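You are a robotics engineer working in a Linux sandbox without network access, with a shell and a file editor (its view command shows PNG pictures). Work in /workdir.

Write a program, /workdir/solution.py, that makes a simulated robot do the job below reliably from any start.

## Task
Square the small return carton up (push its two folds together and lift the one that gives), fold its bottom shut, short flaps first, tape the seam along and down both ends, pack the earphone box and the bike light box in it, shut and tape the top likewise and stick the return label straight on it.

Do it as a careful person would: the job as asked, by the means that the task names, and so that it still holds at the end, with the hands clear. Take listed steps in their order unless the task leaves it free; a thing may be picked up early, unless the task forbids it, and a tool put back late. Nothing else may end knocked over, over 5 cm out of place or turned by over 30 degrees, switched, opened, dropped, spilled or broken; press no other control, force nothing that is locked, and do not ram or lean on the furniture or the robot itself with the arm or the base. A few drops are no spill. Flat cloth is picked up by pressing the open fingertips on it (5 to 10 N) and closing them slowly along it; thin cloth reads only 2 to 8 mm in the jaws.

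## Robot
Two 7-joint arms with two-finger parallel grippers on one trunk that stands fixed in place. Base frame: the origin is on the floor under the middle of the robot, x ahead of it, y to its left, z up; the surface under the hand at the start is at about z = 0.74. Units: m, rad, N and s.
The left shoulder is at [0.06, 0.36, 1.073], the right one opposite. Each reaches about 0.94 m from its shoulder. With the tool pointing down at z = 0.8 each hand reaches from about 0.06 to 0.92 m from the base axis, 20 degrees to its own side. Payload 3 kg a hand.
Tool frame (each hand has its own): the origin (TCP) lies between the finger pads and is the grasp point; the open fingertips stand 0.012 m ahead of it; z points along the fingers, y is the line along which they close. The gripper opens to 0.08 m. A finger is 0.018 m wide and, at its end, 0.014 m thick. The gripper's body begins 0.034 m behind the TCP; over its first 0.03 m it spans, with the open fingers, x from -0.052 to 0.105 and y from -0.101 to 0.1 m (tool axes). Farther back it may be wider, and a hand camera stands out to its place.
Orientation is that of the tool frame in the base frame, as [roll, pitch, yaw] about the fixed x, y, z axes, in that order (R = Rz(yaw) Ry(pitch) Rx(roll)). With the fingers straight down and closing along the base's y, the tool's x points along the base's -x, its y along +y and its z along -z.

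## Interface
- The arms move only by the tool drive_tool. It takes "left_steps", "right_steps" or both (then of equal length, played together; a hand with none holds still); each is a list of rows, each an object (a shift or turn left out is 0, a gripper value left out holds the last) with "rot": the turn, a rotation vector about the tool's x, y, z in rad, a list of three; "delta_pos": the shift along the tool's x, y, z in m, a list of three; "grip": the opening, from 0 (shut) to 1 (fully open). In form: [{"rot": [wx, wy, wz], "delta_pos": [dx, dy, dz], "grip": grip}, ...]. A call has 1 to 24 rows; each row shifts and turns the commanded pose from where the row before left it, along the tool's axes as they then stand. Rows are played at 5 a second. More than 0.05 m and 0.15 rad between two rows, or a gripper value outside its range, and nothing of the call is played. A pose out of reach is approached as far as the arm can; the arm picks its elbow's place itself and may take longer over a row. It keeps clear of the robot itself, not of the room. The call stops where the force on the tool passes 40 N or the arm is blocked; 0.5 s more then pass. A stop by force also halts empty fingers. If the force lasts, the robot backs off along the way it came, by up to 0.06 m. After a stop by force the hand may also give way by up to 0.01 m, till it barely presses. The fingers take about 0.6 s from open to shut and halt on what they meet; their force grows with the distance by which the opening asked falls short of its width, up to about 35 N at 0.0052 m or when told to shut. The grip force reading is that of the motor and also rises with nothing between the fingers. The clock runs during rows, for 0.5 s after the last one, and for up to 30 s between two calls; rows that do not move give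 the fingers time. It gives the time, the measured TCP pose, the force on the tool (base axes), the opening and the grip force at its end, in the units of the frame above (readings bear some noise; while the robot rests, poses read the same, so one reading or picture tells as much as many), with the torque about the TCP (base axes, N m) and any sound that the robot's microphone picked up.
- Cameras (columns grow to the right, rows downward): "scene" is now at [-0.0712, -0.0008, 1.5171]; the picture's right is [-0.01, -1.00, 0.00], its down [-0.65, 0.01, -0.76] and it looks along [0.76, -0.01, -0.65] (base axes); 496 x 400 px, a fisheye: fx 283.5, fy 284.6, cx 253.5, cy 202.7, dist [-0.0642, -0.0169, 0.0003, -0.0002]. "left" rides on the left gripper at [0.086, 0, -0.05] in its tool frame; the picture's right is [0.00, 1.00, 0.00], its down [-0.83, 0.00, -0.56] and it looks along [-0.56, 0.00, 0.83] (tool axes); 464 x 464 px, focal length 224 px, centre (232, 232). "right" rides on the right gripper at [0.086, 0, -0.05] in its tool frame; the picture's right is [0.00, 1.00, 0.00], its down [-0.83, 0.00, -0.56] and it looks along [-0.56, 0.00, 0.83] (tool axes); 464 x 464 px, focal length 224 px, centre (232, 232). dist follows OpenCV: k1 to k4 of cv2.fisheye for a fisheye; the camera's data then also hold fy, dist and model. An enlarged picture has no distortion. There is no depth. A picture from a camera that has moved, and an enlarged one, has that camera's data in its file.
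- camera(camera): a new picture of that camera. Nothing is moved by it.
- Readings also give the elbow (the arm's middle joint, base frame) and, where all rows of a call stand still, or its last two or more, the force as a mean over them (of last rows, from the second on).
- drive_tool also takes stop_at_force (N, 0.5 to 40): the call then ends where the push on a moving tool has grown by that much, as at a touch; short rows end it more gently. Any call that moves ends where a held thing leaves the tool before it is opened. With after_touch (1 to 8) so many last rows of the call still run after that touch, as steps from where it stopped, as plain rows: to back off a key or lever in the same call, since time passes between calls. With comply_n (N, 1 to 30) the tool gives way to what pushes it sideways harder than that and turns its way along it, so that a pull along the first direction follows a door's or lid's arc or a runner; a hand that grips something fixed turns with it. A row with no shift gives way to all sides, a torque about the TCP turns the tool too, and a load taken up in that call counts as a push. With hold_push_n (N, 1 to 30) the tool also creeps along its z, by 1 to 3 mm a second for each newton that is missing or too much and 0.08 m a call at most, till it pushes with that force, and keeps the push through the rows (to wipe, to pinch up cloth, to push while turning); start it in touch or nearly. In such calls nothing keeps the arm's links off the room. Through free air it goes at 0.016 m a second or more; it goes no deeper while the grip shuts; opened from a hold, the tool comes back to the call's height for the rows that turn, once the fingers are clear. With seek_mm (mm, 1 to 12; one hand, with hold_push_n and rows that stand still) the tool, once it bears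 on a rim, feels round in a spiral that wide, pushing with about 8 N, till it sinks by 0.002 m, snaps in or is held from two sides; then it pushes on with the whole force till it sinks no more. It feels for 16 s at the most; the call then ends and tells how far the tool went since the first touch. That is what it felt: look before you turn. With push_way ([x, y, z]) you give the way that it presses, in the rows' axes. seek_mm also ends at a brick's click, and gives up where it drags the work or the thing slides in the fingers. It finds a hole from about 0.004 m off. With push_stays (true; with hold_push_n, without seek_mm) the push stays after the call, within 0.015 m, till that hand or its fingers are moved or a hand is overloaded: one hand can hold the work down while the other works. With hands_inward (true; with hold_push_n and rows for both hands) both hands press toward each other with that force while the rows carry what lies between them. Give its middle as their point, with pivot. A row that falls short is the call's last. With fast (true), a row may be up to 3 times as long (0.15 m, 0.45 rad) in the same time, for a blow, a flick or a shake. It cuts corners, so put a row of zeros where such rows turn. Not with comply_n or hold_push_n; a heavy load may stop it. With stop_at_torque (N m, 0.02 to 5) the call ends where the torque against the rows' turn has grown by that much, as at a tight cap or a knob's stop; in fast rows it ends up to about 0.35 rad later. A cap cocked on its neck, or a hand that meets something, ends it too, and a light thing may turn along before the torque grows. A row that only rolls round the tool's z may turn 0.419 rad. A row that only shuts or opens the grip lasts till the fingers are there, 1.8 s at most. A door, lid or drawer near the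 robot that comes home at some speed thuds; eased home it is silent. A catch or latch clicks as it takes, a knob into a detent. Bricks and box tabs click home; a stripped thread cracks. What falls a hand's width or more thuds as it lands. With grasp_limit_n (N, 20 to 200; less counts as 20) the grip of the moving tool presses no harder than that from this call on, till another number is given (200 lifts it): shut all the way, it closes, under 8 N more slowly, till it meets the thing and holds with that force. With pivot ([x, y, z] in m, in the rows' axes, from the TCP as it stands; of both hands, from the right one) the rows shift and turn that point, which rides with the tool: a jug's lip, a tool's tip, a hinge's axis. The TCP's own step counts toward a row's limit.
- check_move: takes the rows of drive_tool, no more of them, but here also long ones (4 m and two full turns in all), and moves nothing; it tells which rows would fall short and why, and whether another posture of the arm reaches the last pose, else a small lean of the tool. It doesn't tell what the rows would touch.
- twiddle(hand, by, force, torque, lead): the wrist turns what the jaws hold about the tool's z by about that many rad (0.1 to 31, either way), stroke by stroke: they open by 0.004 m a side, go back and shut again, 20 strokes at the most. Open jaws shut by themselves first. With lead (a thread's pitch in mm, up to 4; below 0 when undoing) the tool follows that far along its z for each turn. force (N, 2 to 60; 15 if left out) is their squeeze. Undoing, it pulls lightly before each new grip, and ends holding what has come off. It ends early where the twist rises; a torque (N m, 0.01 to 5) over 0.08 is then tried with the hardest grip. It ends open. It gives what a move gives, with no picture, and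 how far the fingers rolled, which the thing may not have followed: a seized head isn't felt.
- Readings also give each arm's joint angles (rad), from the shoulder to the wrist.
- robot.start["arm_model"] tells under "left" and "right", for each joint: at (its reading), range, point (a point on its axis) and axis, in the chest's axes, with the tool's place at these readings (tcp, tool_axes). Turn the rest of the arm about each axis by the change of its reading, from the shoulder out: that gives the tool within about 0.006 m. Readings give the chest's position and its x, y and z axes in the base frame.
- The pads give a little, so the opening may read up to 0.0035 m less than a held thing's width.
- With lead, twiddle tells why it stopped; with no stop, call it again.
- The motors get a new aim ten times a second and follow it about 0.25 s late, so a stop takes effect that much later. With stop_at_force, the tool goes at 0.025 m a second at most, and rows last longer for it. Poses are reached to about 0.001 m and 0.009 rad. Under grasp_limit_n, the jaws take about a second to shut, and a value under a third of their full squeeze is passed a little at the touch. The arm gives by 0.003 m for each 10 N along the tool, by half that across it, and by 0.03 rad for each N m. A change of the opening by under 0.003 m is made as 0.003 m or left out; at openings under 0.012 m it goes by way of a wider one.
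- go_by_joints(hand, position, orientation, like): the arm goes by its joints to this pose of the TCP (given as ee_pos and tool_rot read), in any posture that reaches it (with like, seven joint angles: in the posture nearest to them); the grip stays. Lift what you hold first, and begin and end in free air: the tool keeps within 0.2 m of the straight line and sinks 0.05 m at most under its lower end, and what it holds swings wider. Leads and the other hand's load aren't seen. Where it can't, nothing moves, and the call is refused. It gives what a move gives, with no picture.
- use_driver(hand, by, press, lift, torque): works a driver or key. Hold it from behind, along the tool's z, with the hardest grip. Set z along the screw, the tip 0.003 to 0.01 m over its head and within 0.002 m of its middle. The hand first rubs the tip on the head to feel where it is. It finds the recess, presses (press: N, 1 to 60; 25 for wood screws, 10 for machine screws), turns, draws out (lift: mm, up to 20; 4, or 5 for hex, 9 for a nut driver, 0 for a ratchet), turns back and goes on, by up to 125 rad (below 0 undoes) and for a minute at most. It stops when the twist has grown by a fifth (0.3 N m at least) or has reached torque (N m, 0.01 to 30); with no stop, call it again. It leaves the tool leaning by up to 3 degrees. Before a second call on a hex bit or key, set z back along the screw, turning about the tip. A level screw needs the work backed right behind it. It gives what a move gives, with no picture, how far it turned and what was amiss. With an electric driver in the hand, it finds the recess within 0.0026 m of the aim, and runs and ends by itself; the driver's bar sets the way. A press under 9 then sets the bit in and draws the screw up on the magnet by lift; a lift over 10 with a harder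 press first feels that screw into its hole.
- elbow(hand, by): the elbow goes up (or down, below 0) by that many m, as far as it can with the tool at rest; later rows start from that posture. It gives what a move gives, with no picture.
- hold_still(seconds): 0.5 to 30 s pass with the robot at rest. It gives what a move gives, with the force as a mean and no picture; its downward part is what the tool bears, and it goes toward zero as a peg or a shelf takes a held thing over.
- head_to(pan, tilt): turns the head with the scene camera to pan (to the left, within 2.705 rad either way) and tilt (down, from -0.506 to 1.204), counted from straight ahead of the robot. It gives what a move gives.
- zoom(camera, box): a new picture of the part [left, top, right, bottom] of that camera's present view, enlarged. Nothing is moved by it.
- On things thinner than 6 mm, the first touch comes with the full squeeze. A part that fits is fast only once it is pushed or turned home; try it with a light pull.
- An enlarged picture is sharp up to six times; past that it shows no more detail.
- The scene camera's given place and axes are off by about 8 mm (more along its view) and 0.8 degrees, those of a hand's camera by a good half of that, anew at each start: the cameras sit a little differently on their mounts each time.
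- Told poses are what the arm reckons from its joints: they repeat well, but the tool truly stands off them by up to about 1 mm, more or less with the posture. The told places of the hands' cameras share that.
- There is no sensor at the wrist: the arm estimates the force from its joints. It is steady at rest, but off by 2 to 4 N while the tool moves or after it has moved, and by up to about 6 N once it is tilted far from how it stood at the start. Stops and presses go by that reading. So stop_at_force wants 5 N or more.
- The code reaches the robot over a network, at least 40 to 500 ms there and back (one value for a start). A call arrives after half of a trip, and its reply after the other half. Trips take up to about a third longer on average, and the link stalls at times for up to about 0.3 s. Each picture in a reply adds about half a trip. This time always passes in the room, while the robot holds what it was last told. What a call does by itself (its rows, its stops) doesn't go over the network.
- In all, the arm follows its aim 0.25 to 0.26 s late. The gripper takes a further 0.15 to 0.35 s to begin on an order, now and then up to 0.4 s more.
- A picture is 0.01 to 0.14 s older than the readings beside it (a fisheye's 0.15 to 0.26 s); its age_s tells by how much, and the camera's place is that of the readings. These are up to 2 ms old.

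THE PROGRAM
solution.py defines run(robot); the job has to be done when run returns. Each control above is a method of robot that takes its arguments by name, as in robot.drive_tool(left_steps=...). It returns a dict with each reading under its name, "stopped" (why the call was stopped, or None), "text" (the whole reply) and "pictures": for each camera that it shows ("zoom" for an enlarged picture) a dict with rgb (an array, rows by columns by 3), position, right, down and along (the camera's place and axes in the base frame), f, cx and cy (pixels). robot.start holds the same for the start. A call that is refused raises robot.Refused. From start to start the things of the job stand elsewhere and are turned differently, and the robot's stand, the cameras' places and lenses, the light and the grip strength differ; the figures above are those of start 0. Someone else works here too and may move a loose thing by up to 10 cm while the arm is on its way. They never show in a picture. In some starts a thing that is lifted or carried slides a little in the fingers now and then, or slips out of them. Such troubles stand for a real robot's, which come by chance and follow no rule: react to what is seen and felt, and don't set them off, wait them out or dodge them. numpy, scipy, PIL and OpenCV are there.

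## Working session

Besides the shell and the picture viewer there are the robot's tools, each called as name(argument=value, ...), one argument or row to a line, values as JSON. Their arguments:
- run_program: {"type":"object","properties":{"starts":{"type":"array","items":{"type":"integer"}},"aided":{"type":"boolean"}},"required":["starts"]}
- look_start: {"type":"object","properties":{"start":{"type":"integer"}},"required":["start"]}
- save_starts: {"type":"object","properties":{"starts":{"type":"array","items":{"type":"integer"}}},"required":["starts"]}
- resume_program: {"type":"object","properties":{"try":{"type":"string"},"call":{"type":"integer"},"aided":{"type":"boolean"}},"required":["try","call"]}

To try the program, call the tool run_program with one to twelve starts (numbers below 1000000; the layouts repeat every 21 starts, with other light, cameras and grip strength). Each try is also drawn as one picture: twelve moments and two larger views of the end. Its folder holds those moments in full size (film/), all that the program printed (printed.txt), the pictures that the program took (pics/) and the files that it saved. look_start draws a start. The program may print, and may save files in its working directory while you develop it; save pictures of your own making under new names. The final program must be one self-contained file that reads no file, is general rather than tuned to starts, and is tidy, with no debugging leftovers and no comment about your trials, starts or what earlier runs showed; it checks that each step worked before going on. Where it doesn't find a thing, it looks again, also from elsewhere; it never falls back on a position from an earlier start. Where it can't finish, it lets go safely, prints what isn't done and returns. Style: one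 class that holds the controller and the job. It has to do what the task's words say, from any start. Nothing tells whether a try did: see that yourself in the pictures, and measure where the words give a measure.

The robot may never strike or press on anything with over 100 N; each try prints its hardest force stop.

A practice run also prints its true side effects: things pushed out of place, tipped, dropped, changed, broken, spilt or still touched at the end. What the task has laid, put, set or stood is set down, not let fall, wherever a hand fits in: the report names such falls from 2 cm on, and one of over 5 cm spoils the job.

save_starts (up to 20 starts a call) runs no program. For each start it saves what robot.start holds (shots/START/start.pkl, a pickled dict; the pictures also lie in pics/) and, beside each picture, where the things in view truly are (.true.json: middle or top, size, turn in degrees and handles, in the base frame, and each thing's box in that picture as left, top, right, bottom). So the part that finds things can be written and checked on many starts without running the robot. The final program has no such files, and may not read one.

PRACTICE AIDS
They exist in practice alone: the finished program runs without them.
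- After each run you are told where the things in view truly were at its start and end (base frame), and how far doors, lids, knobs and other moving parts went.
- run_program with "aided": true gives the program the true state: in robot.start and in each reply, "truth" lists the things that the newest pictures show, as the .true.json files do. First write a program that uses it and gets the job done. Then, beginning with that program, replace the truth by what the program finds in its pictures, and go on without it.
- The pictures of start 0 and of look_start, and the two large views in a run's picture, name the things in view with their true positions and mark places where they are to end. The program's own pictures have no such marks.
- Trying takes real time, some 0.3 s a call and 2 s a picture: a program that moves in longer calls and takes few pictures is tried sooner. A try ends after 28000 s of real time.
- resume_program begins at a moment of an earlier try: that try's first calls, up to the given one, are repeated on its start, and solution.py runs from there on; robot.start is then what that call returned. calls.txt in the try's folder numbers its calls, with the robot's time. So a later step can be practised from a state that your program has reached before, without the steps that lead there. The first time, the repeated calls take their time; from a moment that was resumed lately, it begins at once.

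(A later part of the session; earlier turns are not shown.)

```bash
cd /workdir && sed -n 420,860p job.py
```

```text
        try:
            reply = self.robot.go_by_joints(hand=hand, position=pose[0].tolist(), orientation=turn.tolist(), like=list(like))
        except self.robot.Refused:
            self.go(hand, pose[:2], step=0.03, turn=0.08)
            return
        self.note(reply)
        self.aim[hand] = (self.position(hand), self.axes(hand)) if reply['stopped'] else pose[:2]
        if reply['stopped']:
            raise Trouble(reply['stopped'])

    def grip(self, hand, opening, limit=None):
        options = {} if limit is None else {'grasp_limit_n': limit}
        self.note(self.robot.drive_tool(**{hand + '_steps': [{'grip': opening / 0.08}]}, **options))

    def wait(self, seconds):
        self.note(self.robot.hold_still(seconds=seconds))

    @staticmethod
    def parked(hand):
        return vec(0.5, 0.3 * SIDE[hand], 1.16), down(180)

    def is_parked(self, hand):
        return np.linalg.norm(self.aim[hand][0] - self.parked(hand)[0]) < 0.002

    def park(self, *hands):
        """Takes hands up and out of the way, and their arms into the usual posture."""
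        paths = {}
        for hand in hands:
            x, y, z = self.aim[hand][0]
            wound_up = abs(self.now[hand + '_joint angles'][6] - HOME[hand][6]) > 2.4
            if not self.is_parked(hand):
                paths[hand] = [(vec(min(x, 0.74), y, max(z, self.rim + 0.11, 0.95)),)] + [self.parked(hand)] * (not wound_up)
        if paths:
            self.move(**paths)
        for hand in hands:
            if not self.is_parked(hand) or abs(self.now[hand + '_joint angles'][2] - HOME[hand][2]) > 0.15:
                self.jump(hand, self.parked(hand), HOME[hand])

    def withdraw(self, hand):
        """Opens a hand a little, draws it back along its fingers and parks it."""
        if self.is_parked(hand):
            return
        p, axes = self.aim[hand]
        back = p - 0.06 * axes[:, 2]
        self.grip(hand, min(0.08, self.opening(hand) + 0.03))
        self.go(hand, (back,), (vec(back[0], back[1], max(back[2], 1.06)),), step=0.025, slack=1.0)
        self.jump(hand, self.parked(hand), HOME[hand])

    def let_go(self):
        """After a mishap: sets down what a hand still carries and frees both hands."""
        carried, self.carried = self.carried, None
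        remedies = [lambda hand=hand: self.withdraw(hand) for hand in HANDS * 2]
        if carried and self.opening(carried.hand) > 0.015:
            remedies.insert(0, carried.set_down)
        for remedy in remedies:
            try:
                remedy()
            except self.mishaps as mishap:
                print('While letting go:', mishap)

    def attempt(self, action, *args):
        """Does something and tells whether it went without a mishap."""
        try:
            action(*args)
        except self.mishaps as mishap:
            print('Mishap:', mishap)
            self.let_go()
            return False
        return True

    # ---------------------------------------------------------------- looking

    @property
    def rim(self):
        return RIMS[self.stance]

    def picture(self, hand):
        """A new picture of a hand's camera, placed as the camera truly sits on its mount."""
        shot = self.robot.camera(camera=hand)['pictures'][hand]
        tcp, tool = self.position(hand), self.axes(hand)
        shift, turn = self.mounts[hand]
        spin = tool @ turning(turn) @ tool.T
        return SimpleNamespace(rgb=np.asarray(shot['rgb'], np.float32), f=shot['f'], centre=vec(shot['cx'], shot['cy']) - 0.5,
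                               position=tcp + spin @ (vec(*shot['position']) + tool @ shift - tcp),
                               axes=spin @ np.array([shot['right'], shot['down'], shot['along']]).T, tcp=tcp, tool=tool)

    def calibrate_by_pads(self, hand):
        """Finds how far a camera sits off its told place from where it sees its own finger pads."""
        picture, inner = self.picture(hand), self.opening(hand) / 2
        pads = [block(span(0.009), (side * inner, side * (inner + 0.0085)), span(0.009)) for side in (1, -1)]

        def shape(*shift):
            return [picture.tcp + (pad - vec(*shift)) @ picture.tool.T for pad in pads]

        def like(rgb):
            return np.clip((2.6 - rgb.mean(-1) / dark) / 1.6, -0.3, 1.3)

        dark = np.percentile(picture.rgb.mean(2)[cover(picture, shape(0, 0, 0)) > 0], 30) + 1e-3
        shift, quality = fit([(picture, like, shape)], [0] * 3, [0.005] * 3, (0.012, 0.008, 0.005, 0.003, 0.002, 0.002), 0.003)
        if quality > 0.4:
            self.mounts[hand] = shift, np.zeros(3)
        self.report('pads %s %s %.2f' % (hand, np.round(shift * 1000, 1), quality))

    def calibrate_by_carton(self, pictures):
        """Finds how each camera is turned on its mount from pairs of pictures of the flat carton."""
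        def view(picture, first):
            def shape(x, y, yaw, *turns):
                spin = picture.tool @ turning(turns[first:first + 3]) @ picture.tool.T
                return [picture.tcp + (solid - picture.tcp) @ spin for solid in carton_shape('flat', OPEN)(x, y, yaw)]
            return picture, likeness(picture, 'carton'), shape

        views = [view(picture, 3 * (k % 2)) for k, picture in enumerate(pictures)]
        values, quality = fit(views, [self.carton.x, self.carton.y, self.carton.yaw] + [0] * 6, [0.02, 0.02, 5] + [0.3] * 6,
                              (0.02, 0.012, 0.008, 0.005, 0.004, 0.003), 0.02)
        if quality > 0.5:
            self.mounts = {hand: (self.mounts[hand][0], turn) for hand, turn in zip(HANDS, (values[3:6], values[6:]))}
        self.report('mounts %s %.2f' % (np.round(values[3:], 2), quality))

    def see(self, kind, hand):
        """Looks for a loose thing in a new picture and tells whether it is there."""
        shape, level, period, _ = model(kind)
        picture = self.picture(hand)
        guesses = spots([picture], kind, shape, level, period, self.gun_line - 0.05 if kind == 'label' else 1.0)
        crosswise = [(score, guess) for score, guess in guesses if abs(wrap(guess[2] - max(guesses)[1][2], period)) > 60]
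        views, reaches = [(picture, likeness(picture, kind), shape)], (0.018, 0.012, 0.008, 0.005, 0.004, 0.003)
        fits = [(score, guess, *fit(views, guess, (0.02, 0.02, 10), reaches, 0.008))
                for score, guess in (max(guesses), max(crosswise))]
        score, guess, values, quality = max(fits, key=lambda found: found[0] + found[3])
        found = score > 0.3 and (kind != 'tape gun' or score + quality > 1.05)
        if found:
            x, y, yaw = values if quality > 0.4 else guess
            middle = 55 + bearing('right', x, y) if kind == 'tape gun' else 90 * (kind in BOXES)
            self.things[kind] = frame(x, y, wrap(yaw, period, middle), FEEDER if kind == 'label' else 0)
        self.report('see %s %.2f %.2f %s' % (kind, score, quality, found))
        return found

    def search(self, kind):
        """Looks over the table for a loose thing, from one place after another."""
        for hand in sorted(HANDS, key=lambda hand: hand != model(kind)[3]):
            self.park(hand)
            for x, y, z, side in LOOKOUTS:
                self.go(hand, (vec(x, y * SIDE[hand], z), down(side * SIDE[hand]), 0.08), rest=2, slack=1.0)
                if self.see(kind, hand):
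                    self.park(hand)
                    return
            self.park(hand)
        raise Trouble('the %s is not to be seen' % kind)

    def approach(self, kind, hover):
        """Hovers over a loose thing until a close picture shows it where the hand expects it, and gives its place."""
        _, _, period, hand = model(kind)
        for _ in range(4):
            expected = self.things[kind]
            hover(expected)
            if not self.see(kind, hand):
                self.withdraw(hand)
                self.search(kind)
                continue
            found = self.things[kind]
            if close(frame(found.x, found.y, wrap(found.yaw, period, expected.yaw)), expected, 0.02, 15):
                return found
        raise Trouble('the %s does not stay in its place' % kind)

    def view_carton(self, azimuth):
        """Pictures of the carton from the left and the right, each from an azimuth counted from straight ahead."""
        distance, slant = (0.46, 34) if self.stance == 'flat' else (0.42, 42)
        middle = 0 if self.stance in ('flat', 'lying') else self.work_place().yaw
        poses = {}
        for hand in HANDS:
            side = middle + SIDE[hand] * azimuth
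            camera = self.carton.point(up(self.rim - 0.04)) + distance * rz(side) @ vec(sin(slant), 0, cos(slant))
            poses[hand] = camera - down(side, 26 - slant) @ CAMERA, down(side, 26 - slant), 0.08
        self.both(poses, rest=2, slack=1.0)
        return [self.picture(hand) for hand in HANDS]

    def match_carton(self, pictures, states):
        """The quality, place and state (stance, flaps) that fit pictures best; what is expected is favoured."""
        likes = [likeness(picture, 'carton') for picture in pictures]

        def match(state, guess, favour):
            views = [(picture, like, carton_shape(*state)) for picture, like in zip(pictures, likes)]
            (x, y, yaw, _), quality = fit(views, [*guess, 0], (0.02, 0.02, 8, 3), (0.04, 0.03, 0.02, 0.012, 0.008, 0.005, 0.004), 0.02)
            return quality + favour + 0.03 * (state == states[0]), frame(x, y, wrap(yaw, 180, self.carton.yaw)), state

        matches = [match(state, (self.carton.x, self.carton.y, self.carton.yaw), 0) for state in states]
        if max(quality for quality, _, _ in matches) < 0.65:
            matches += [match(state, guess, -0.06) for state in states
                        for _, guess in spots(pictures, 'carton', carton_shape(*state), RIMS[state[0]] - 0.04, 180)[::3]]
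        return max(matches, key=lambda found: found[0])

    def find_carton(self, *states):
        """Finds where the carton is and which of some states it is in; the first is the expected one."""
        self.park(*HANDS)
        for azimuth, least in ((130, 0.5), (105, 0.42), (140, 0.4), (120, 0.35)):
            self.pictures = self.view_carton(azimuth)
            quality, place, state = self.match_carton(self.pictures, states or [(self.stance, self.flaps)])
            self.report('match %.2f %s' % (quality, state))
            if quality > least:
                in_full_view = close(place, self.carton, 0.05, 360)
                self.carton, (self.stance, self.flaps) = place, state
                if in_full_view:
                    self.report('found carton')
                    return
        raise Trouble('the carton is not to be seen')

    def survey(self):
        """Calibrates the hand cameras and finds all things."""
        self.both({hand: (*self.parked(hand), 0.08) for hand in HANDS}, rest=2)
        for hand in HANDS:
            self.calibrate_by_pads(hand)
        overview = [self.picture(hand) for hand in HANDS]
        _, self.carton, _ = self.match_carton(overview, [('flat', OPEN)])
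        self.find_carton()
        self.calibrate_by_carton(overview + self.pictures + self.view_carton(90))
        self.search('tape gun')
        self.gun_home = self.things['tape gun']
        self.gun_line = self.gun_home.y
        for kind in ('label', *BOXES):
            self.search(kind)
        self.gun_line += self.gun_crowding()

    # ---------------------------------------------------------------- places

    def squaring_place(self):
        return frame(0.655, max(0.035, self.gun_line + 0.32), 0)

    def work_place(self):
        """Where the carton is folded and taped: clear of the gun, its seam toward the right arm."""
        y = np.clip(self.gun_line + 0.22, 0.0, 0.09)
        return frame(0.64 - 0.15 * y, y, -18 + 75 * y)

    def box_row(self):
        return max(0.445, self.squaring_place().y + 0.33)

    def at(self, x, y, z, axes, opening=None):
        """A pose given along the carton's seam, across it and above the hinges of its long flaps."""
        return self.carton.pose(vec(x, y, self.rim + z), axes, opening)

    # ---------------------------------------------------------------- boxes

    @staticmethod
    def box_grip(name, box, tilt):
        """The grip on a box from above and its lean along the box; with no tilt given it leans as the reach needs."""
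        outward = bearing('left', box.x, box.y)
        side, across, depth = wrap(box.yaw, 180, outward + 72), 0.0, -0.001
        if tilt is None:
            lean = np.clip((stretch('left', box.x, box.y) - 0.765) / 0.0042, 0, 15)
            tilt, across, depth = lean * cos(side - outward), lean * sin(side - outward), 0.008
        return box.point(up(TABLE + BOXES[name][2] - depth)), down(side, tilt) @ rx(-across), tilt

    def draw_box_nearer(self, name):
        """Presses on a box that lies too far off for a grip and slides it within reach."""
        def on_top(box, height):
            return pressing('left', box.point(up(TABLE + BOXES[name][2] + height)), bearing('left', box.x, box.y) + 10)

        def hover(box):
            p, axes, _ = on_top(box, 0.06)
            self.go('left', (p - 0.06 * axes[:, 2], axes), rest=2, slack=0.05)

        self.go('left', (vec(0.6, 0.36, 1.02), down(100), 0.08))
        start = self.approach(name, hover)
        goal = frame(0.83, max(start.y, 0.26), 0)
        self.go('left', on_top(start, 0.012), step=0.015, rest=2)
        self.go('left', on_top(start, -0.002), step=0.004, rest=2)
        self.report('box pressed')
        self.go('left', *[on_top(between(start, goal, share), -0.002) for share in np.linspace(0.1, 1, 10)], step=0.012, rest=1)
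        self.report('box drawn')
        self.go('left', on_top(goal, 0.08), step=0.02)

    def take_box(self, name, tilt=None):
        """Grips a box gently and lifts it. Gives how far the hand is above the box's foot, and the box's height."""
        def hover(box):
            p, axes, _ = self.box_grip(name, box, tilt)
            self.go('left', (p - 0.1 * axes[:, 2] * vec(1, 1, 0) + up(0.1), axes), rest=2)

        self.go('left', (vec(0.6, 0.36, 1.02), down(100), 0.08))
        p, axes, tilt = self.box_grip(name, self.approach(name, hover), tilt)
        self.go('left', (p - 0.045 * axes[:, 2], axes), (p, axes), step=0.02, rest=1)
        self.grip('left', 0.0, limit=20)
        self.report('gripped ' + name)
        width, _, height = BOXES[name]
        if not height - 0.005 < self.opening('left') < width + 0.006:
            raise Trouble('the %s is not in the hand' % name)
        on_its_side = self.opening('left') < (width + height) / 2 - 0.002
        self.carried = SimpleNamespace(hand='left', set_down=lambda: self.put_box_aside(name, p[2], tilt))
        self.shift('left', up(0.02), step=0.01)
        self.shift('left', up(0.03) - 0.04 * axes[:, 2] * vec(1, 1, 0), step=0.02)
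        return p[2] - TABLE, width if on_its_side else height

    def put_box_aside(self, name, height, tilt):
        """Sets the carried box down in the row to the left of the carton, away from the other box."""
        others = [self.things[other].origin for other in BOXES if other != name and other not in self.packed]
        places = [vec(x, self.box_row(), 0) for x in (0.63, 0.76, 0.695, 0.80)]
        place = max(places, key=lambda p: min([np.linalg.norm(p - other) for other in others] + [0.125]))
        x, y, z = self.aim['left'][0]
        if y < 0.3 and self.stance == 'upright':
            self.shift('left', up(max(0.0, 0.98 - z)), step=0.02)
        self.go('left', (place + up(self.aim['left'][0][2]), down(90, tilt)), (place + up(height + 0.03),))
        self.go('left', (place + up(height + 0.001),), step=0.015, rest=1)
        self.carried = None
        self.grip('left', 0.08)
        self.shift('left', up(0.1))

    def move_box(self, name):
        self.take_box(name)
        self.carried.set_down()

    def set_aside(self, name, nearest):
        """Sees to it that a box lies within easy reach and no farther right than a line."""
        for tries_left in range(7, -1, -1):
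            self.search(name)
            box = self.things[name]
            if box.y > nearest and box.x < 0.81:
                return
            if tries_left:
                self.attempt(self.draw_box_nearer if stretch('left', box.x, box.y) > 0.818 else self.move_box, name)
        raise Trouble('the %s cannot be set aside' % name)

    def clear_work_area(self):
        for name in sorted(BOXES, key=lambda name: self.things[name].x):
            self.set_aside(name, self.box_row() - 0.03)

    # ---------------------------------------------------------------- squaring

    def slide_flat(self):
        """Presses on the flat carton with both hands and slides it square in front of the robot."""
        start, goal = self.carton, self.squaring_place()

        def hands(place, height):
            return {hand: pressing(hand, place.point(vec(-0.02, 0.125 * SIDE[hand], TABLE + 2 * CARD + height)), 90 * SIDE[hand])
                    for hand in HANDS}

        aside = frame(start.x, max(start.y, 0.3 * start.y + 0.7 * goal.y), start.yaw)
        self.both(hands(start, 0.12), hands(start, 0.015))
        self.both(hands(start, -0.002), step=0.005, rest=2)
        self.both(*[hands(between(aside, goal, share), -0.002) for share in np.linspace(0, 1, 6)], step=0.012, rest=1)
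        self.both(hands(goal, 0.06), step=0.02)
        self.carton = goal

    def push_folds_together(self):
        """Pushes the two folds together, lifts the right one and bends the tube past square till it stays."""
        x, y = self.carton.x, self.carton.y
        tube = min(y + HALF_W, 0.11)

        def base(angle):
            return np.interp(angle, [25, 75], [y + HALF_W, tube])

        def right(angle, gap=0.0, height=0.0):
            hinge = vec(x, base(angle) - HALF_L - 2 * HALF_W * cos(angle), TABLE + CARD + 2 * HALF_W * sin(angle))
            return hinge + vec(0, -0.007 - gap, 0.0115 + height), down(-90, np.interp(angle, [84, 88], [-5, 0])), 0.055

        def left(angle, gap=0.0, height=0.0):
            edge = vec(x, base(angle) + HALF_L + 0.0025 + gap, TABLE + height + np.interp(angle, [0, 40, 85], [0.0035, 0.006, 0.028]))
            axes = down(90, -np.interp(angle, [0, 30, 85], [8, 16, 38]))
            return edge - axes @ vec(-0.009, 0, TIP), axes, 0.055

        def hands(angle, gap=None, height=0.0):
            gap = -np.interp(angle, [8, 30, 50], [0.009, 0.002, 0.0]) if gap is None else gap
            return {'left': left(angle, gap, height), 'right': right(angle, gap, height)}

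        self.both(hands(2, 0.012, 0.06))
        self.both(hands(2, 0.012, 0.007), step=0.02, rest=1)
        self.both(hands(2, 0.012), hands(2, 0.0), hands(2), step=0.002, rest=1)
        self.report('squeezed')
        for angles in ([3, 4, 5, 6, 8, 10, 12, 15, 18], range(21, 52, 3), range(54, 85, 3)):
            self.both(*[hands(angle) for angle in angles], rest=2)
        self.go('right', right(88, 0.001, -0.0035), step=0.002, rest=2)
        self.report('pinned')
        self.go('left', left(85, 0.02, 0.002), step=0.003)
        self.go('left', left(85, 0.05, 0.03), left(85, 0.12, 0.2), self.parked('left'))
        self.go('right', *[right(angle, 0.002, -0.002) for angle in range(90, 135, 4)], rest=2)
        self.report('overbent')
        self.wait(20)
        self.go('right', *[right(angle, 0.002, -0.002) for angle in range(128, 91, -4)])
        self.go('right', right(92, 0.002, 0.01), step=0.003)
        self.shift('right', vec(-0.02, -0.03, 0.1))
        self.carton, self.stance = frame(x, tube, 0), 'lying'

    def square_up(self):
        self.find_carton()
        for _ in range(7):
            in_place = close(self.carton, self.squaring_place(), 0.02, 2.5)
            self.attempt(self.push_folds_together if in_place else self.slide_flat)
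            self.find_carton(*sorted((('lying', OPEN), ('flat', OPEN)), key=lambda state: state[0] != self.stance))
            if self.stance == 'lying':
                return
        raise Trouble('the carton does not stay square')

    def lift_tube(self):
        """Takes the lying tube by its upper flap, stands it bottom up and turns it to the work place."""
        start, goal = self.carton, self.work_place()
        half_height = FLAP + WALL / 2
        grasp = vec(0.019 - half_height, 0, HALF_W + CARD / 2)

        def held(place, pitch=0.0, lift=0.0, back=0.0):
            middle = vec(-back, 0, TABLE + half_height * sin(pitch) + (HALF_W + CARD) * cos(pitch) + lift)
            return place.pose(middle + ry(pitch) @ grasp, ry(pitch) @ down(-90) @ rx(90))

        self.go('right', (vec(0.5, -0.05, 1.08), down(200), 0.05))
        self.jump('right', held(start, lift=0.12, back=0.055), [1.32, 0.72, -0.35, 1.93, -1.95, 1.14, 1.19])
        self.go('right', held(start, back=0.055))
        self.go('right', held(start), step=0.015, rest=1)
        self.grip('right', 0.0, limit=30)
        self.report('pinched')
        if abs(self.opening('right') - CARD) > 0.0025:
            raise Trouble('the flap is not between the fingers')
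        stood, turned = frame(0.6, max(0.06, goal.y + 0.02), 0), frame(goal.x, goal.y, goal.yaw - 90)
        path = [held(between(start, stood, pitch / 90), pitch, np.interp(pitch, [0, 10, 30, 90], [0, 0.01, 0.025, 0.02]))
                for pitch in range(0, 91, 10)]
        path += [held(between(stood, turned, share), 90, 0.02) for share in np.linspace(0.1, 1, 10)]
        self.carton = frame(stood.x, stood.y, 35)
        self.go('right', *path, step=0.02, turn=0.1, rest=1)
        self.go('right', held(turned, 90), step=0.005, rest=2)
        self.grip('right', 0.04)
        self.shift('right', up(0.06), step=0.02)
        self.carton, self.stance = goal, 'bottom up'

    def stand_bottom_up(self):
        for _ in range(4):
            self.attempt(self.lift_tube)
            self.find_carton(*sorted((('bottom up', OPEN), ('lying', OPEN)), key=lambda state: state[0] != self.stance))
            if self.stance == 'bottom up':
                return
        raise Trouble('the carton cannot be stood up')

    # ---------------------------------------------------------------- shifting the standing carton

    def tow(self):
        """Takes the open carton by its right long flap and slides it to the work place."""
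        start, goal, lean = self.carton, self.work_place(), rx(-self.flaps[1])

        def on_flap(place, lift=0.0, opening=None):
            return place.pose(vec(0, -HALF_W, self.rim) + lean @ vec(0, -CARD / 2, FLAP - 0.016 + lift), lean @ down(180), opening)

        self.go('right', on_flap(start, 0.08, 0.05))
        self.go('right', on_flap(start), step=0.015, rest=1)
        self.grip('right', 0.0, limit=30)
        self.report('towing')
        if abs(self.opening('right') - CARD) > 0.0025:
            raise Trouble('the flap is not between the fingers')
        self.go('right', *[on_flap(between(start, goal, share)) for share in np.linspace(0.1, 1, 10)], step=0.012, turn=0.08, rest=2)
```

```bash
cd /workdir && sed -n 860,1230p job.py
```

```text
        self.go('right', *[on_flap(between(start, goal, share)) for share in np.linspace(0.1, 1, 10)], step=0.012, turn=0.08, rest=2)
        self.carton = goal
        self.grip('right', 0.04)
        self.go('right', on_flap(goal, 0.06), step=0.02)

    def push_round(self, angle):
        """Pushes the carton at opposite corners, so that it turns clockwise on the spot."""
        start = self.carton
        faces = [(side * spot, side * outward) for side in (1, -1)
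                 for spot, outward in ((vec(-HALF_L - CARD, 0.05, 0), vec(-1, 0, 0)), (vec(-0.05, -HALF_W - CARD, 0), vec(0, -1, 0)))]
        spot, outward = max(faces, key=lambda face: (rz(start.yaw - angle / 2) @ face[0])[1] / np.linalg.norm(face[0]))

        def hands(turn, gap, lift=0.0):
            place = frame(start.x, start.y, start.yaw - turn, self.rim - 0.012 + lift)
            finger = abs(place.axes @ outward) @ vec(0.013, 0.009, 0)
            return {hand: (place.point(SIDE[hand] * (spot + outward * (finger + gap))), down(90 * SIDE[hand], -10), 0.0) for hand in HANDS}

        self.both(hands(0, 0.012, 0.1))
        self.both(hands(0, 0.012), step=0.02)
        self.carton = frame(start.x, start.y, start.yaw - angle / 2)
        self.both(*[hands(turn, 0) for turn in np.linspace(0, angle, 19)], step=0.008, rest=1)
        self.both(hands(angle, 0.012), hands(angle, 0.012, 0.1), step=0.015)
        self.carton = frame(start.x, start.y, start.yaw - angle)

    def straighten(self):
        """Takes the carton between the open fingers of both hands and slides it to the work place."""
        start, goal = self.carton, self.work_place()

        def hands(place, gap, lift=0.0):
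            return {hand: place.pose(vec(0, SIDE[hand] * (HALF_W + CARD + 0.011 + gap), self.rim - 0.012 + lift),
                                     down(90 * SIDE[hand], -10), 0.08) for hand in HANDS}

        self.both(hands(start, 0.015, 0.1))
        self.both(hands(start, 0.015), step=0.02)
        self.both(hands(start, -0.003), step=0.004, rest=1)
        self.report('between the hands')
        self.both(*[hands(between(start, goal, share), -0.003) for share in np.linspace(0.2, 1, 5)], step=0.008, turn=0.05, rest=1)
        self.both(hands(goal, 0.015), step=0.005)
        self.both(hands(goal, 0.015, 0.1), step=0.025)
        self.carton = goal

    def bring_to_work_place(self, distance=0.02, angle=4):
        """Turns and slides the standing carton till it is at the work place; a small rest is put up with."""
        goal = self.work_place()
        for tries in range(7):
            if close(self.carton, goal, distance + 0.003 * tries, angle + 0.7 * tries):
                return
            if self.flaps in (OPEN, SPREAD):
                self.attempt(self.tow)
            elif self.carton.yaw - goal.yaw > 25:
                self.attempt(self.push_round, min(self.carton.yaw - goal.yaw, 92))
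            else:
                self.attempt(self.straighten)
            self.find_carton()
        raise Trouble('the carton cannot be brought to its place')

    def turn_round(self):
        """Makes the carton's ends change places."""
        self.carton = frame(self.carton.x, self.carton.y, self.carton.yaw + 180)
        self.front_is_left = not self.front_is_left
        self.taped = {{'near end': 'far end', 'far end': 'near end'}.get(part, part) for part in self.taped}
        self.bring_to_work_place()

    # ---------------------------------------------------------------- folding

    def fold_short_flaps(self):
        """Pinches both short flaps to true the carton, then pushes them in past level till their creases keep the fold."""
        def hands(out, tip, opening, twist=0.0):
            return {hand: self.at(end * (HALF_L + out), y, tip + TIP - 0.004, down(twist - 90, lean), opening)
                    for hand, end, y, lean in (('left', -1, -0.002, 0), ('right', 1, 0.0076, -15))}

        self.both(hands(0.002, 0.12, 0.05))
        self.both(hands(0.002, 0.058, 0.05), step=0.02)
        self.both(hands(0.002, 0.058, 0.0, 1.0), rest=6, grasp_limit_n=200)
        self.report('trued')
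        self.both(hands(0.002, 0.058, 0.012, 1.0), rest=3)
        self.both(hands(0.002, 0.095, 0.012), hands(0.042, 0.095, 0.012), hands(0.042, 0.048, 0.012), step=0.02)
        self.both(*[hands(0.042 - 0.016 * k, 0.048 - 0.016 * k, 0.012 + 0.068 * k) for k in np.linspace(0, 1, 12)], rest=2)
        self.both(hands(0.026, 0.02, 0.08), hands(0.024, 0.0, 0.08), step=0.005, rest=2)
        self.both(hands(0.024, -0.012, 0.08), step=0.004, rest=2)
        self.wait(7)
        self.report('short flaps held')
        given = all(self.lag(hand)[2] < 0.009 for hand in HANDS)
        self.both(hands(0.024, 0.03, 0.08), step=0.012)
        self.both(hands(0.024, 0.12, 0.08))
        if not given:
            raise Trouble('a short flap has jammed')

    def fold_long_flaps(self):
        """The left hand holds the short flaps while the right turns one long flap in; then it sweeps the other."""
        def pinch(angle, x, lift=0.0):
            return self.at(*(vec(x, -HALF_W, lift) + rx(-angle) @ vec(0, -CARD / 2, 0.052)), rx(-angle) @ down(0, 90))

        def hold(tip):
            return self.at(0, -0.013, tip + 0.0145, down(-90, 25), 0.08)

        def sweep(angle, gap=0.0, lift=0.0):
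            r = np.interp(angle, [0, 90], [0.056, 0.035])
            y = HALF_W - r * sin(angle) + (CARD + gap) * cos(angle) - 0.04
            y = max(y, HALF_W - FLAP * sin(angle) + CARD + gap - 0.04) if angle < 0 else y
            return self.at(-0.005, y, r * cos(angle) + (CARD + gap) * sin(angle) + TIP + lift, down(180), 0.08)

        left_angle, right_angle = self.flaps[:2]
        short_flaps_loose = right_angle <= 0
        self.move(left=hold(0.12), right=(self.carton.point(vec(-0.1, -0.25, 1.08)), down(200), 0.05))
        self.jump('right', pinch(right_angle, -0.19, 0.06), [1.15, 0.33, -0.3, 2.33, -1.88, 1.31, -0.43])
        self.move(left=hold(0.03 if short_flaps_loose else 0.12), right=pinch(right_angle, -0.16), step=0.025)
        self.move(left=hold(-0.001 if short_flaps_loose else 0.12), right=pinch(right_angle, -0.098), step=0.01, rest=1)
        self.grip('right', 0.0, limit=200)
        self.report('holding')
        if abs(self.opening('right') - CARD) > 0.0025:
            raise Trouble('the long flap is not between the fingers')
        if short_flaps_loose:
            self.go('right', *[pinch(angle, -0.098) for angle in np.arange(right_angle, 46, 4)], rest=1)
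            p, axes, _ = hold(0)
            self.go('left', (p - 0.03 * axes[:, 2],), step=0.01)
            self.shift('left', up(0.1))
        self.move(left=sweep(left_angle, 0.018, 0.07), right=pinch(65, -0.098))
        self.go('left', sweep(left_angle, 0.018), step=0.025)
        self.go('left', *[sweep(angle) for angle in np.arange(left_angle, 66, 5)], step=0.01, rest=1)
        self.grip('right', 0.012)
        self.go('right', pinch(65, -0.17), step=0.015)
        self.go('left', sweep(80), sweep(90, -0.008), step=0.004, rest=2)
        self.report('straddled')
        self.shift('right', vec(-0.04, -0.12, 0.08))
        self.jump('right', (vec(0.52, -0.3, 1.05), down(180)), HOME['right'])
        self.wait(2)
        self.shift('left', up(0.05), step=0.012)

    def bend_flaps(self, action, goal, *partly):
        """Works on the flaps until they are seen to rest at the given angles."""
        for _ in range(3):
            before = self.flaps
            possible = (goal, before, *partly) if self.attempt(action) else (before, *partly)
            self.find_carton(*[(self.stance, flaps) for flaps in dict.fromkeys(possible)])
            if self.flaps == goal:
                return
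        raise Trouble('the flaps do not stay as they are bent')

    def fold_shut(self):
        self.bring_to_work_place(0.03, 7)
        long_flap = self.flaps[0]
        self.bend_flaps(self.fold_short_flaps, (long_flap, long_flap, SHORT_FOLD, SHORT_FOLD))
        self.bend_flaps(self.fold_long_flaps, FOLDED, FOLDED, (long_flap, *FOLDED[1:]))

    # ---------------------------------------------------------------- the tape gun

    def gun_crowding(self):
        """How far the gun's handle has to come to the left for the palm to clear the label feeder."""
        feeder = self.things['label'].point(block(np.linspace(-0.05, 0.093, 15), span(0.059), (0,)))
        feeder = self.things['tape gun'].local(feeder)
        beside = feeder[abs(feeder[:, 0] - GUN_GRIP[0]) < 0.04, 1]
        return np.clip(beside.max(initial=-1.0) - GUN_GRIP[1] + 0.114, 0, 0.025)

    @staticmethod
    def on_handle(gun, height=0.0, opening=None):
        """The right hand's pose on the handle of a lying gun, or above it."""
        return gun.pose(GUN_GRIP + up(height), down(180), opening)

    def find_gun(self):
        """Hovers over the gun and gives its place."""
        def hover(gun):
            p, axes, _ = self.on_handle(gun, 0.09)
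            high = vec(min(p[0], 0.72), p[1], max(self.rim + 0.09, 0.95))
            if self.is_parked('right') and abs(gun.yaw) > 30:
                self.go('right', (high, down(180 + gun.yaw / 2), 0.08), (high, axes))
            self.go('right', (p, axes, 0.08), rest=2)

        self.park('right')
        return self.approach('tape gun', hover)

    def give_gun_room(self):
        """Where the feeder leaves the palm no room, the fingers draw the handle away from it."""
        gun = self.find_gun()
        for _ in range(3):
            shift = self.gun_crowding()
            if shift < 0.005:
                break
            self.things['tape gun'] = frame(*gun.point(vec(0, shift, 0))[:2], gun.yaw)
            self.go('right', *[self.on_handle(self.things['tape gun'], height) for height in (0.04, 0)], step=0.015, rest=1)
            self.go('right', *[(*self.aim['right'], width) for width in np.linspace(0.08, 0.02, 13)], rest=3, grasp_limit_n=200)
            self.report('gun drawn aside')
            self.let_gun_go()
            gun = self.find_gun()
        self.gun_home = gun

    def grip_gun(self):
        gun = self.find_gun()
        self.go('right', self.on_handle(gun, 0.04, 0.05), self.on_handle(gun), step=0.015, rest=1)
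        self.grip('right', 0.0, limit=200)
        self.gun_slide = np.zeros(2)
        self.report('gun gripped')
        if abs(self.opening('right') - HANDLE_WIDTH) > 0.004:
            raise Trouble('the tape gun is not in the hand')

    def let_gun_go(self):
        self.carried = None
        self.grip('right', 0.05)
        self.shift('right', up(0.09), step=0.03)

    def slide_gun(self, goal):
        """Slides the lying gun by its handle; it is swung crosswise only beyond the carton and the feeder."""
        self.grip_gun()
        start, room = self.things['tape gun'], vec(0.82, self.gun_line + 0.04, 0)
        path = []
        for share in np.linspace(0, 1, 21):
            place = between(start, goal, share)
            place = between(place, frame(*room[:2], place.yaw), sin(place.yaw) ** 2 * min(1, 4 * share, 4 - 4 * share))
            path.append(self.on_handle(place, 0.002))
        self.go('right', *path, step=0.012, turn=0.08, rest=1)
        self.report('gun slid')
        self.let_gun_go()

    def measure_gun_slide(self):
        """Sees how far the handle has slid toward the fingertips and pivoted between the pads."""
        picture = self.picture('right')

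        def shape(slide, pivot, along):
            return [picture.tcp + (handle_solid() @ down(180) @ ry(pivot).T + vec(along, 0, slide)) @ picture.tool.T]

        values, quality = fit([(picture, lambda rgb: np.clip(2.4 * tint(rgb, 'tape gun'), -0.3, 1.3), shape)],
                              (*self.gun_slide, -0.008), (0.005, 15, 0.01), (0.012, 0.008, 0.005, 0.003, 0.002), 0.004)
        if quality > 0.4:
            self.gun_slide = values[:2]
        self.report('gun slide %s %.2f' % (np.round(values * [1000, 1, 1000], 1), quality))

    def with_gun(self, p, axes, opening=None):
        """The hand's pose that puts the gun where a hand at the given pose would have it if it had not slid."""
        slide, pivot = self.gun_slide
        axes = axes @ ry(-pivot)
        return p - slide * axes[:, 2], axes, opening

    @staticmethod
    def gun_axes(turn):
        """The hand's axes some way through the turn of 120 degrees that takes the gun from lying to upright."""
        spin = Rotation.from_matrix(GUN_UPRIGHT @ down(180).T).as_rotvec(degrees=True)
        return rz(-0.45 * max(0, turn - 50)) @ turning(spin * turn / 120) @ down(180)

    def gun_raising(self, gun):
        """Poses that turn a lying gun nearly upright while its head, too heavy for the grip, slides on the table."""
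        head = gun.point(GUN_GRIP + down(180) @ ROLLER) * vec(1, 1, 0)
        poses = [self.on_handle(gun)[:2]]
        for turn, share in zip((2, 6, 12, 20, 30, 40, 50, 60, 70, 80, GUN_LEAN), (0, 0, 0.03, 0.15, 0.35, 0.55, 0.75, 0.9, 1, 1, 1)):
            axes = rz(gun.yaw * (1 - share)) @ self.gun_axes(turn)
            lean = np.hypot(*axes[:2, 2])
            height = max(-0.029 * axes[2, 2] + 0.006 * lean, -0.025 * axes[2, 2] + ROLLER_R * lean)
            poses.append((head + vec((0.78 - head[0]) * share, 0, TABLE + height + 0.001) - axes @ ROLLER, axes))
        return poses

    def take_gun(self):
        self.grip_gun()
        self.carried = SimpleNamespace(hand='right', set_down=self.lay_gun_down)
        self.go('right', *self.gun_raising(self.things['tape gun'])[1:], step=0.02, turn=0.1)
        self.shift('right', up(0.03), step=0.015, rest=2)
        self.measure_gun_slide()
        if np.any(abs(self.gun_slide) > (0.009, 4.5)):
            raise Trouble('the tape gun has slid in the fingers')

    def lay_gun_down(self):
        """Lays the gun in its place, from the air or from wherever the hand is in raising it."""
        p, axes = self.gun_raising(self.gun_home)[-1]
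        if self.aim['right'][0][2] > p[2] + 0.01:
            self.go('right', (p + up(0.03), axes), step=0.03, turn=0.12, rest=2)
            self.measure_gun_slide()
        poses = [self.with_gun(*pose) for pose in self.gun_raising(self.gun_home)]
        self.go('right', *[pose for pose in poses[:0:-1] if pose[0][2] < self.aim['right'][0][2] + 0.005], poses[0],
                step=0.02, turn=0.1, rest=1)
        self.report('gun back')
        self.let_gun_go()
        self.things['tape gun'] = self.gun_home

    def tidy_gun(self):
        """Sees to it that the gun lies in its place, and tells whether it does."""
        for tries_left in range(4, -1, -1):
            if not self.attempt(self.search, 'tape gun'):
                break
            if close(self.things['tape gun'], self.gun_home, 0.025, 10):
                return True
            if tries_left:
                self.attempt(self.slide_gun, self.gun_home)
        print('The tape gun is not back in its place.')
        return False

    # ---------------------------------------------------------------- taping

    def roller(self, x, z, slant, y=0.0):
        """The right hand's pose with the gun's roller over the seam; slant leans the handle toward the robot."""
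        axes = ry(-slant) @ GUN_UPRIGHT
        return self.with_gun(*self.at(*(vec(x, y, z) - axes @ ROLLER), axes))

    def steadying(self, x, y, z, lean):
        """The open left hand leaning out beside the carton, with its upper fingertip over a point of the top."""
        axes = down(180) @ rx(lean)
        return self.at(*(vec(x, y, CARD + z) - axes @ vec(0, -0.04, TIP)), axes, 0.08)

    def steady_carton(self):
        self.go('left', self.steadying(0.03, 0.14, 0.05, 50), self.steadying(0.03, 0.056, 0.015, 50), step=0.03)
        self.go('left', self.steadying(0.03, 0.056, -0.009, 50), step=0.005, rest=2)

    def load(self):
        """The force on the gun in the carton's axes, and its torque about the fingers."""
        return np.append(self.force('right') @ self.carton.axes, self.now['right_torque'] @ self.axes('right')[:, 2])

    def roll(self, stops, inward, push, depth, tries):
        """Rolls along one face through stops (x, z, slant), keeping up a push. Where no tape is heard to run, it
        goes back and presses harder. Gives the depth that the push needed, or None if the tape did not take."""
        across = inward[0] < 0
        give = 0.0017 if across else 0.0005

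        def pose(stop, deep):
            return self.roller(*(vec(*stop[:2]) + deep * inward), stop[2])

        def missing():
            load = self.load() - self.idle_load
            return push - (load[3] / ROLLER[0] if across else -load[[0, 2]] @ inward)

        for _ in range(3 if across else 8):
            self.go('right', pose(stops[0], depth), step=0.004, rest=3)
            self.report('press %.4f %.1f' % (depth, push - missing()))
            if missing() < 0.15 * push:
                break
            depth += min(0.8 * give * missing(), 0.004)
        for start, end in zip(stops, stops[1:]):
            for attempt in range(tries):
                if attempt:
                    self.go('right', pose(end, depth - 0.012), pose(start, depth - 0.012), step=0.006)
                    depth += 0.002
                    self.go('right', pose(start, depth), step=0.004, rest=1)
                self.heard = ''
                self.go('right', pose(end, depth), step=0.005, turn=0.05, rest=3)
                self.report('roll %s %.4f %.1f %s' % (np.round(end, 3), depth, push - missing(), self.heard))
                if 'rip' in self.heard:
                    depth += np.clip(0.5 * give * missing(), -0.002, 0.002)
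                    break
            else:
                return None
        return depth

    def tape_far_end(self, first):
        """Tapes up the far end and round its edge, and tells whether the tape took."""
        wall, top = HALF_L + CARD + ROLLER_R, CARD + ROLLER_R
        self.go('right', self.roller(wall + 0.012, -TAIL, 6), step=0.02)
        depth = self.roll([(wall, z, 6) for z in (-TAIL, -0.033, -0.009)], vec(-1, 0), 5.6, 0.008, 2)
        if depth is not None:
            self.go('right', *[self.roller(wall - ROLLER_R + (ROLLER_R - depth) * cos(angle), (top - 0.004) * sin(angle), 6)
                               for angle in range(0, 76, 15)], step=0.003)
        self.go('right', self.roller(wall + (0.004 if depth is None else -0.002), top + 0.005, 6),
                self.roller(first, top + 0.005, 0), step=0.006)
        return depth is not None

    def tape_along(self, stops, depth):
        depth = self.roll([(x, CARD + ROLLER_R, slant) for x, slant in stops], vec(0, -1), 8, depth, 5)
        if depth is None:
            raise Trouble('the tape does not take on the seam')
        return depth

    def tape_near_end(self, depth):
        """Swings the gun round the near edge, tapes down that end and cuts the strip by tipping the gun."""
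        self.go('right', *[self.roller(-HALF_L - 0.021 * sin(angle), 0.02 * cos(angle), 6 + angle * 98 / 90)
                           for angle in range(0, 91, 10)], self.roller(-HALF_L - 0.021, -0.009, 104), step=0.005, rest=3)
        self.idle_load = self.load()
        if self.roll([(-HALF_L - CARD - ROLLER_R, z, 104) for z in (-0.009, -0.033, -TAIL)], vec(1, 0), 6.5, depth, 3) is None:
            raise Trouble('the tape does not take on the near end')
        self.taped.add('near end')
        self.heard = ''
        self.go('right', *[self.roller(np.interp(slant, [24, 35, 55, 80, 104], [-0.2, -0.17, -0.155, -0.145, -0.135]), -TAIL, slant)
                           for slant in range(104, 23, -8)], self.roller(-0.2, 0.04, 18), step=0.02, turn=0.1)
        self.report('away ' + self.heard)

    def carrying(self, x, y, z):
        """The right hand's pose with the roller at a point by the carton and the gun leaning toward its flat side."""
```

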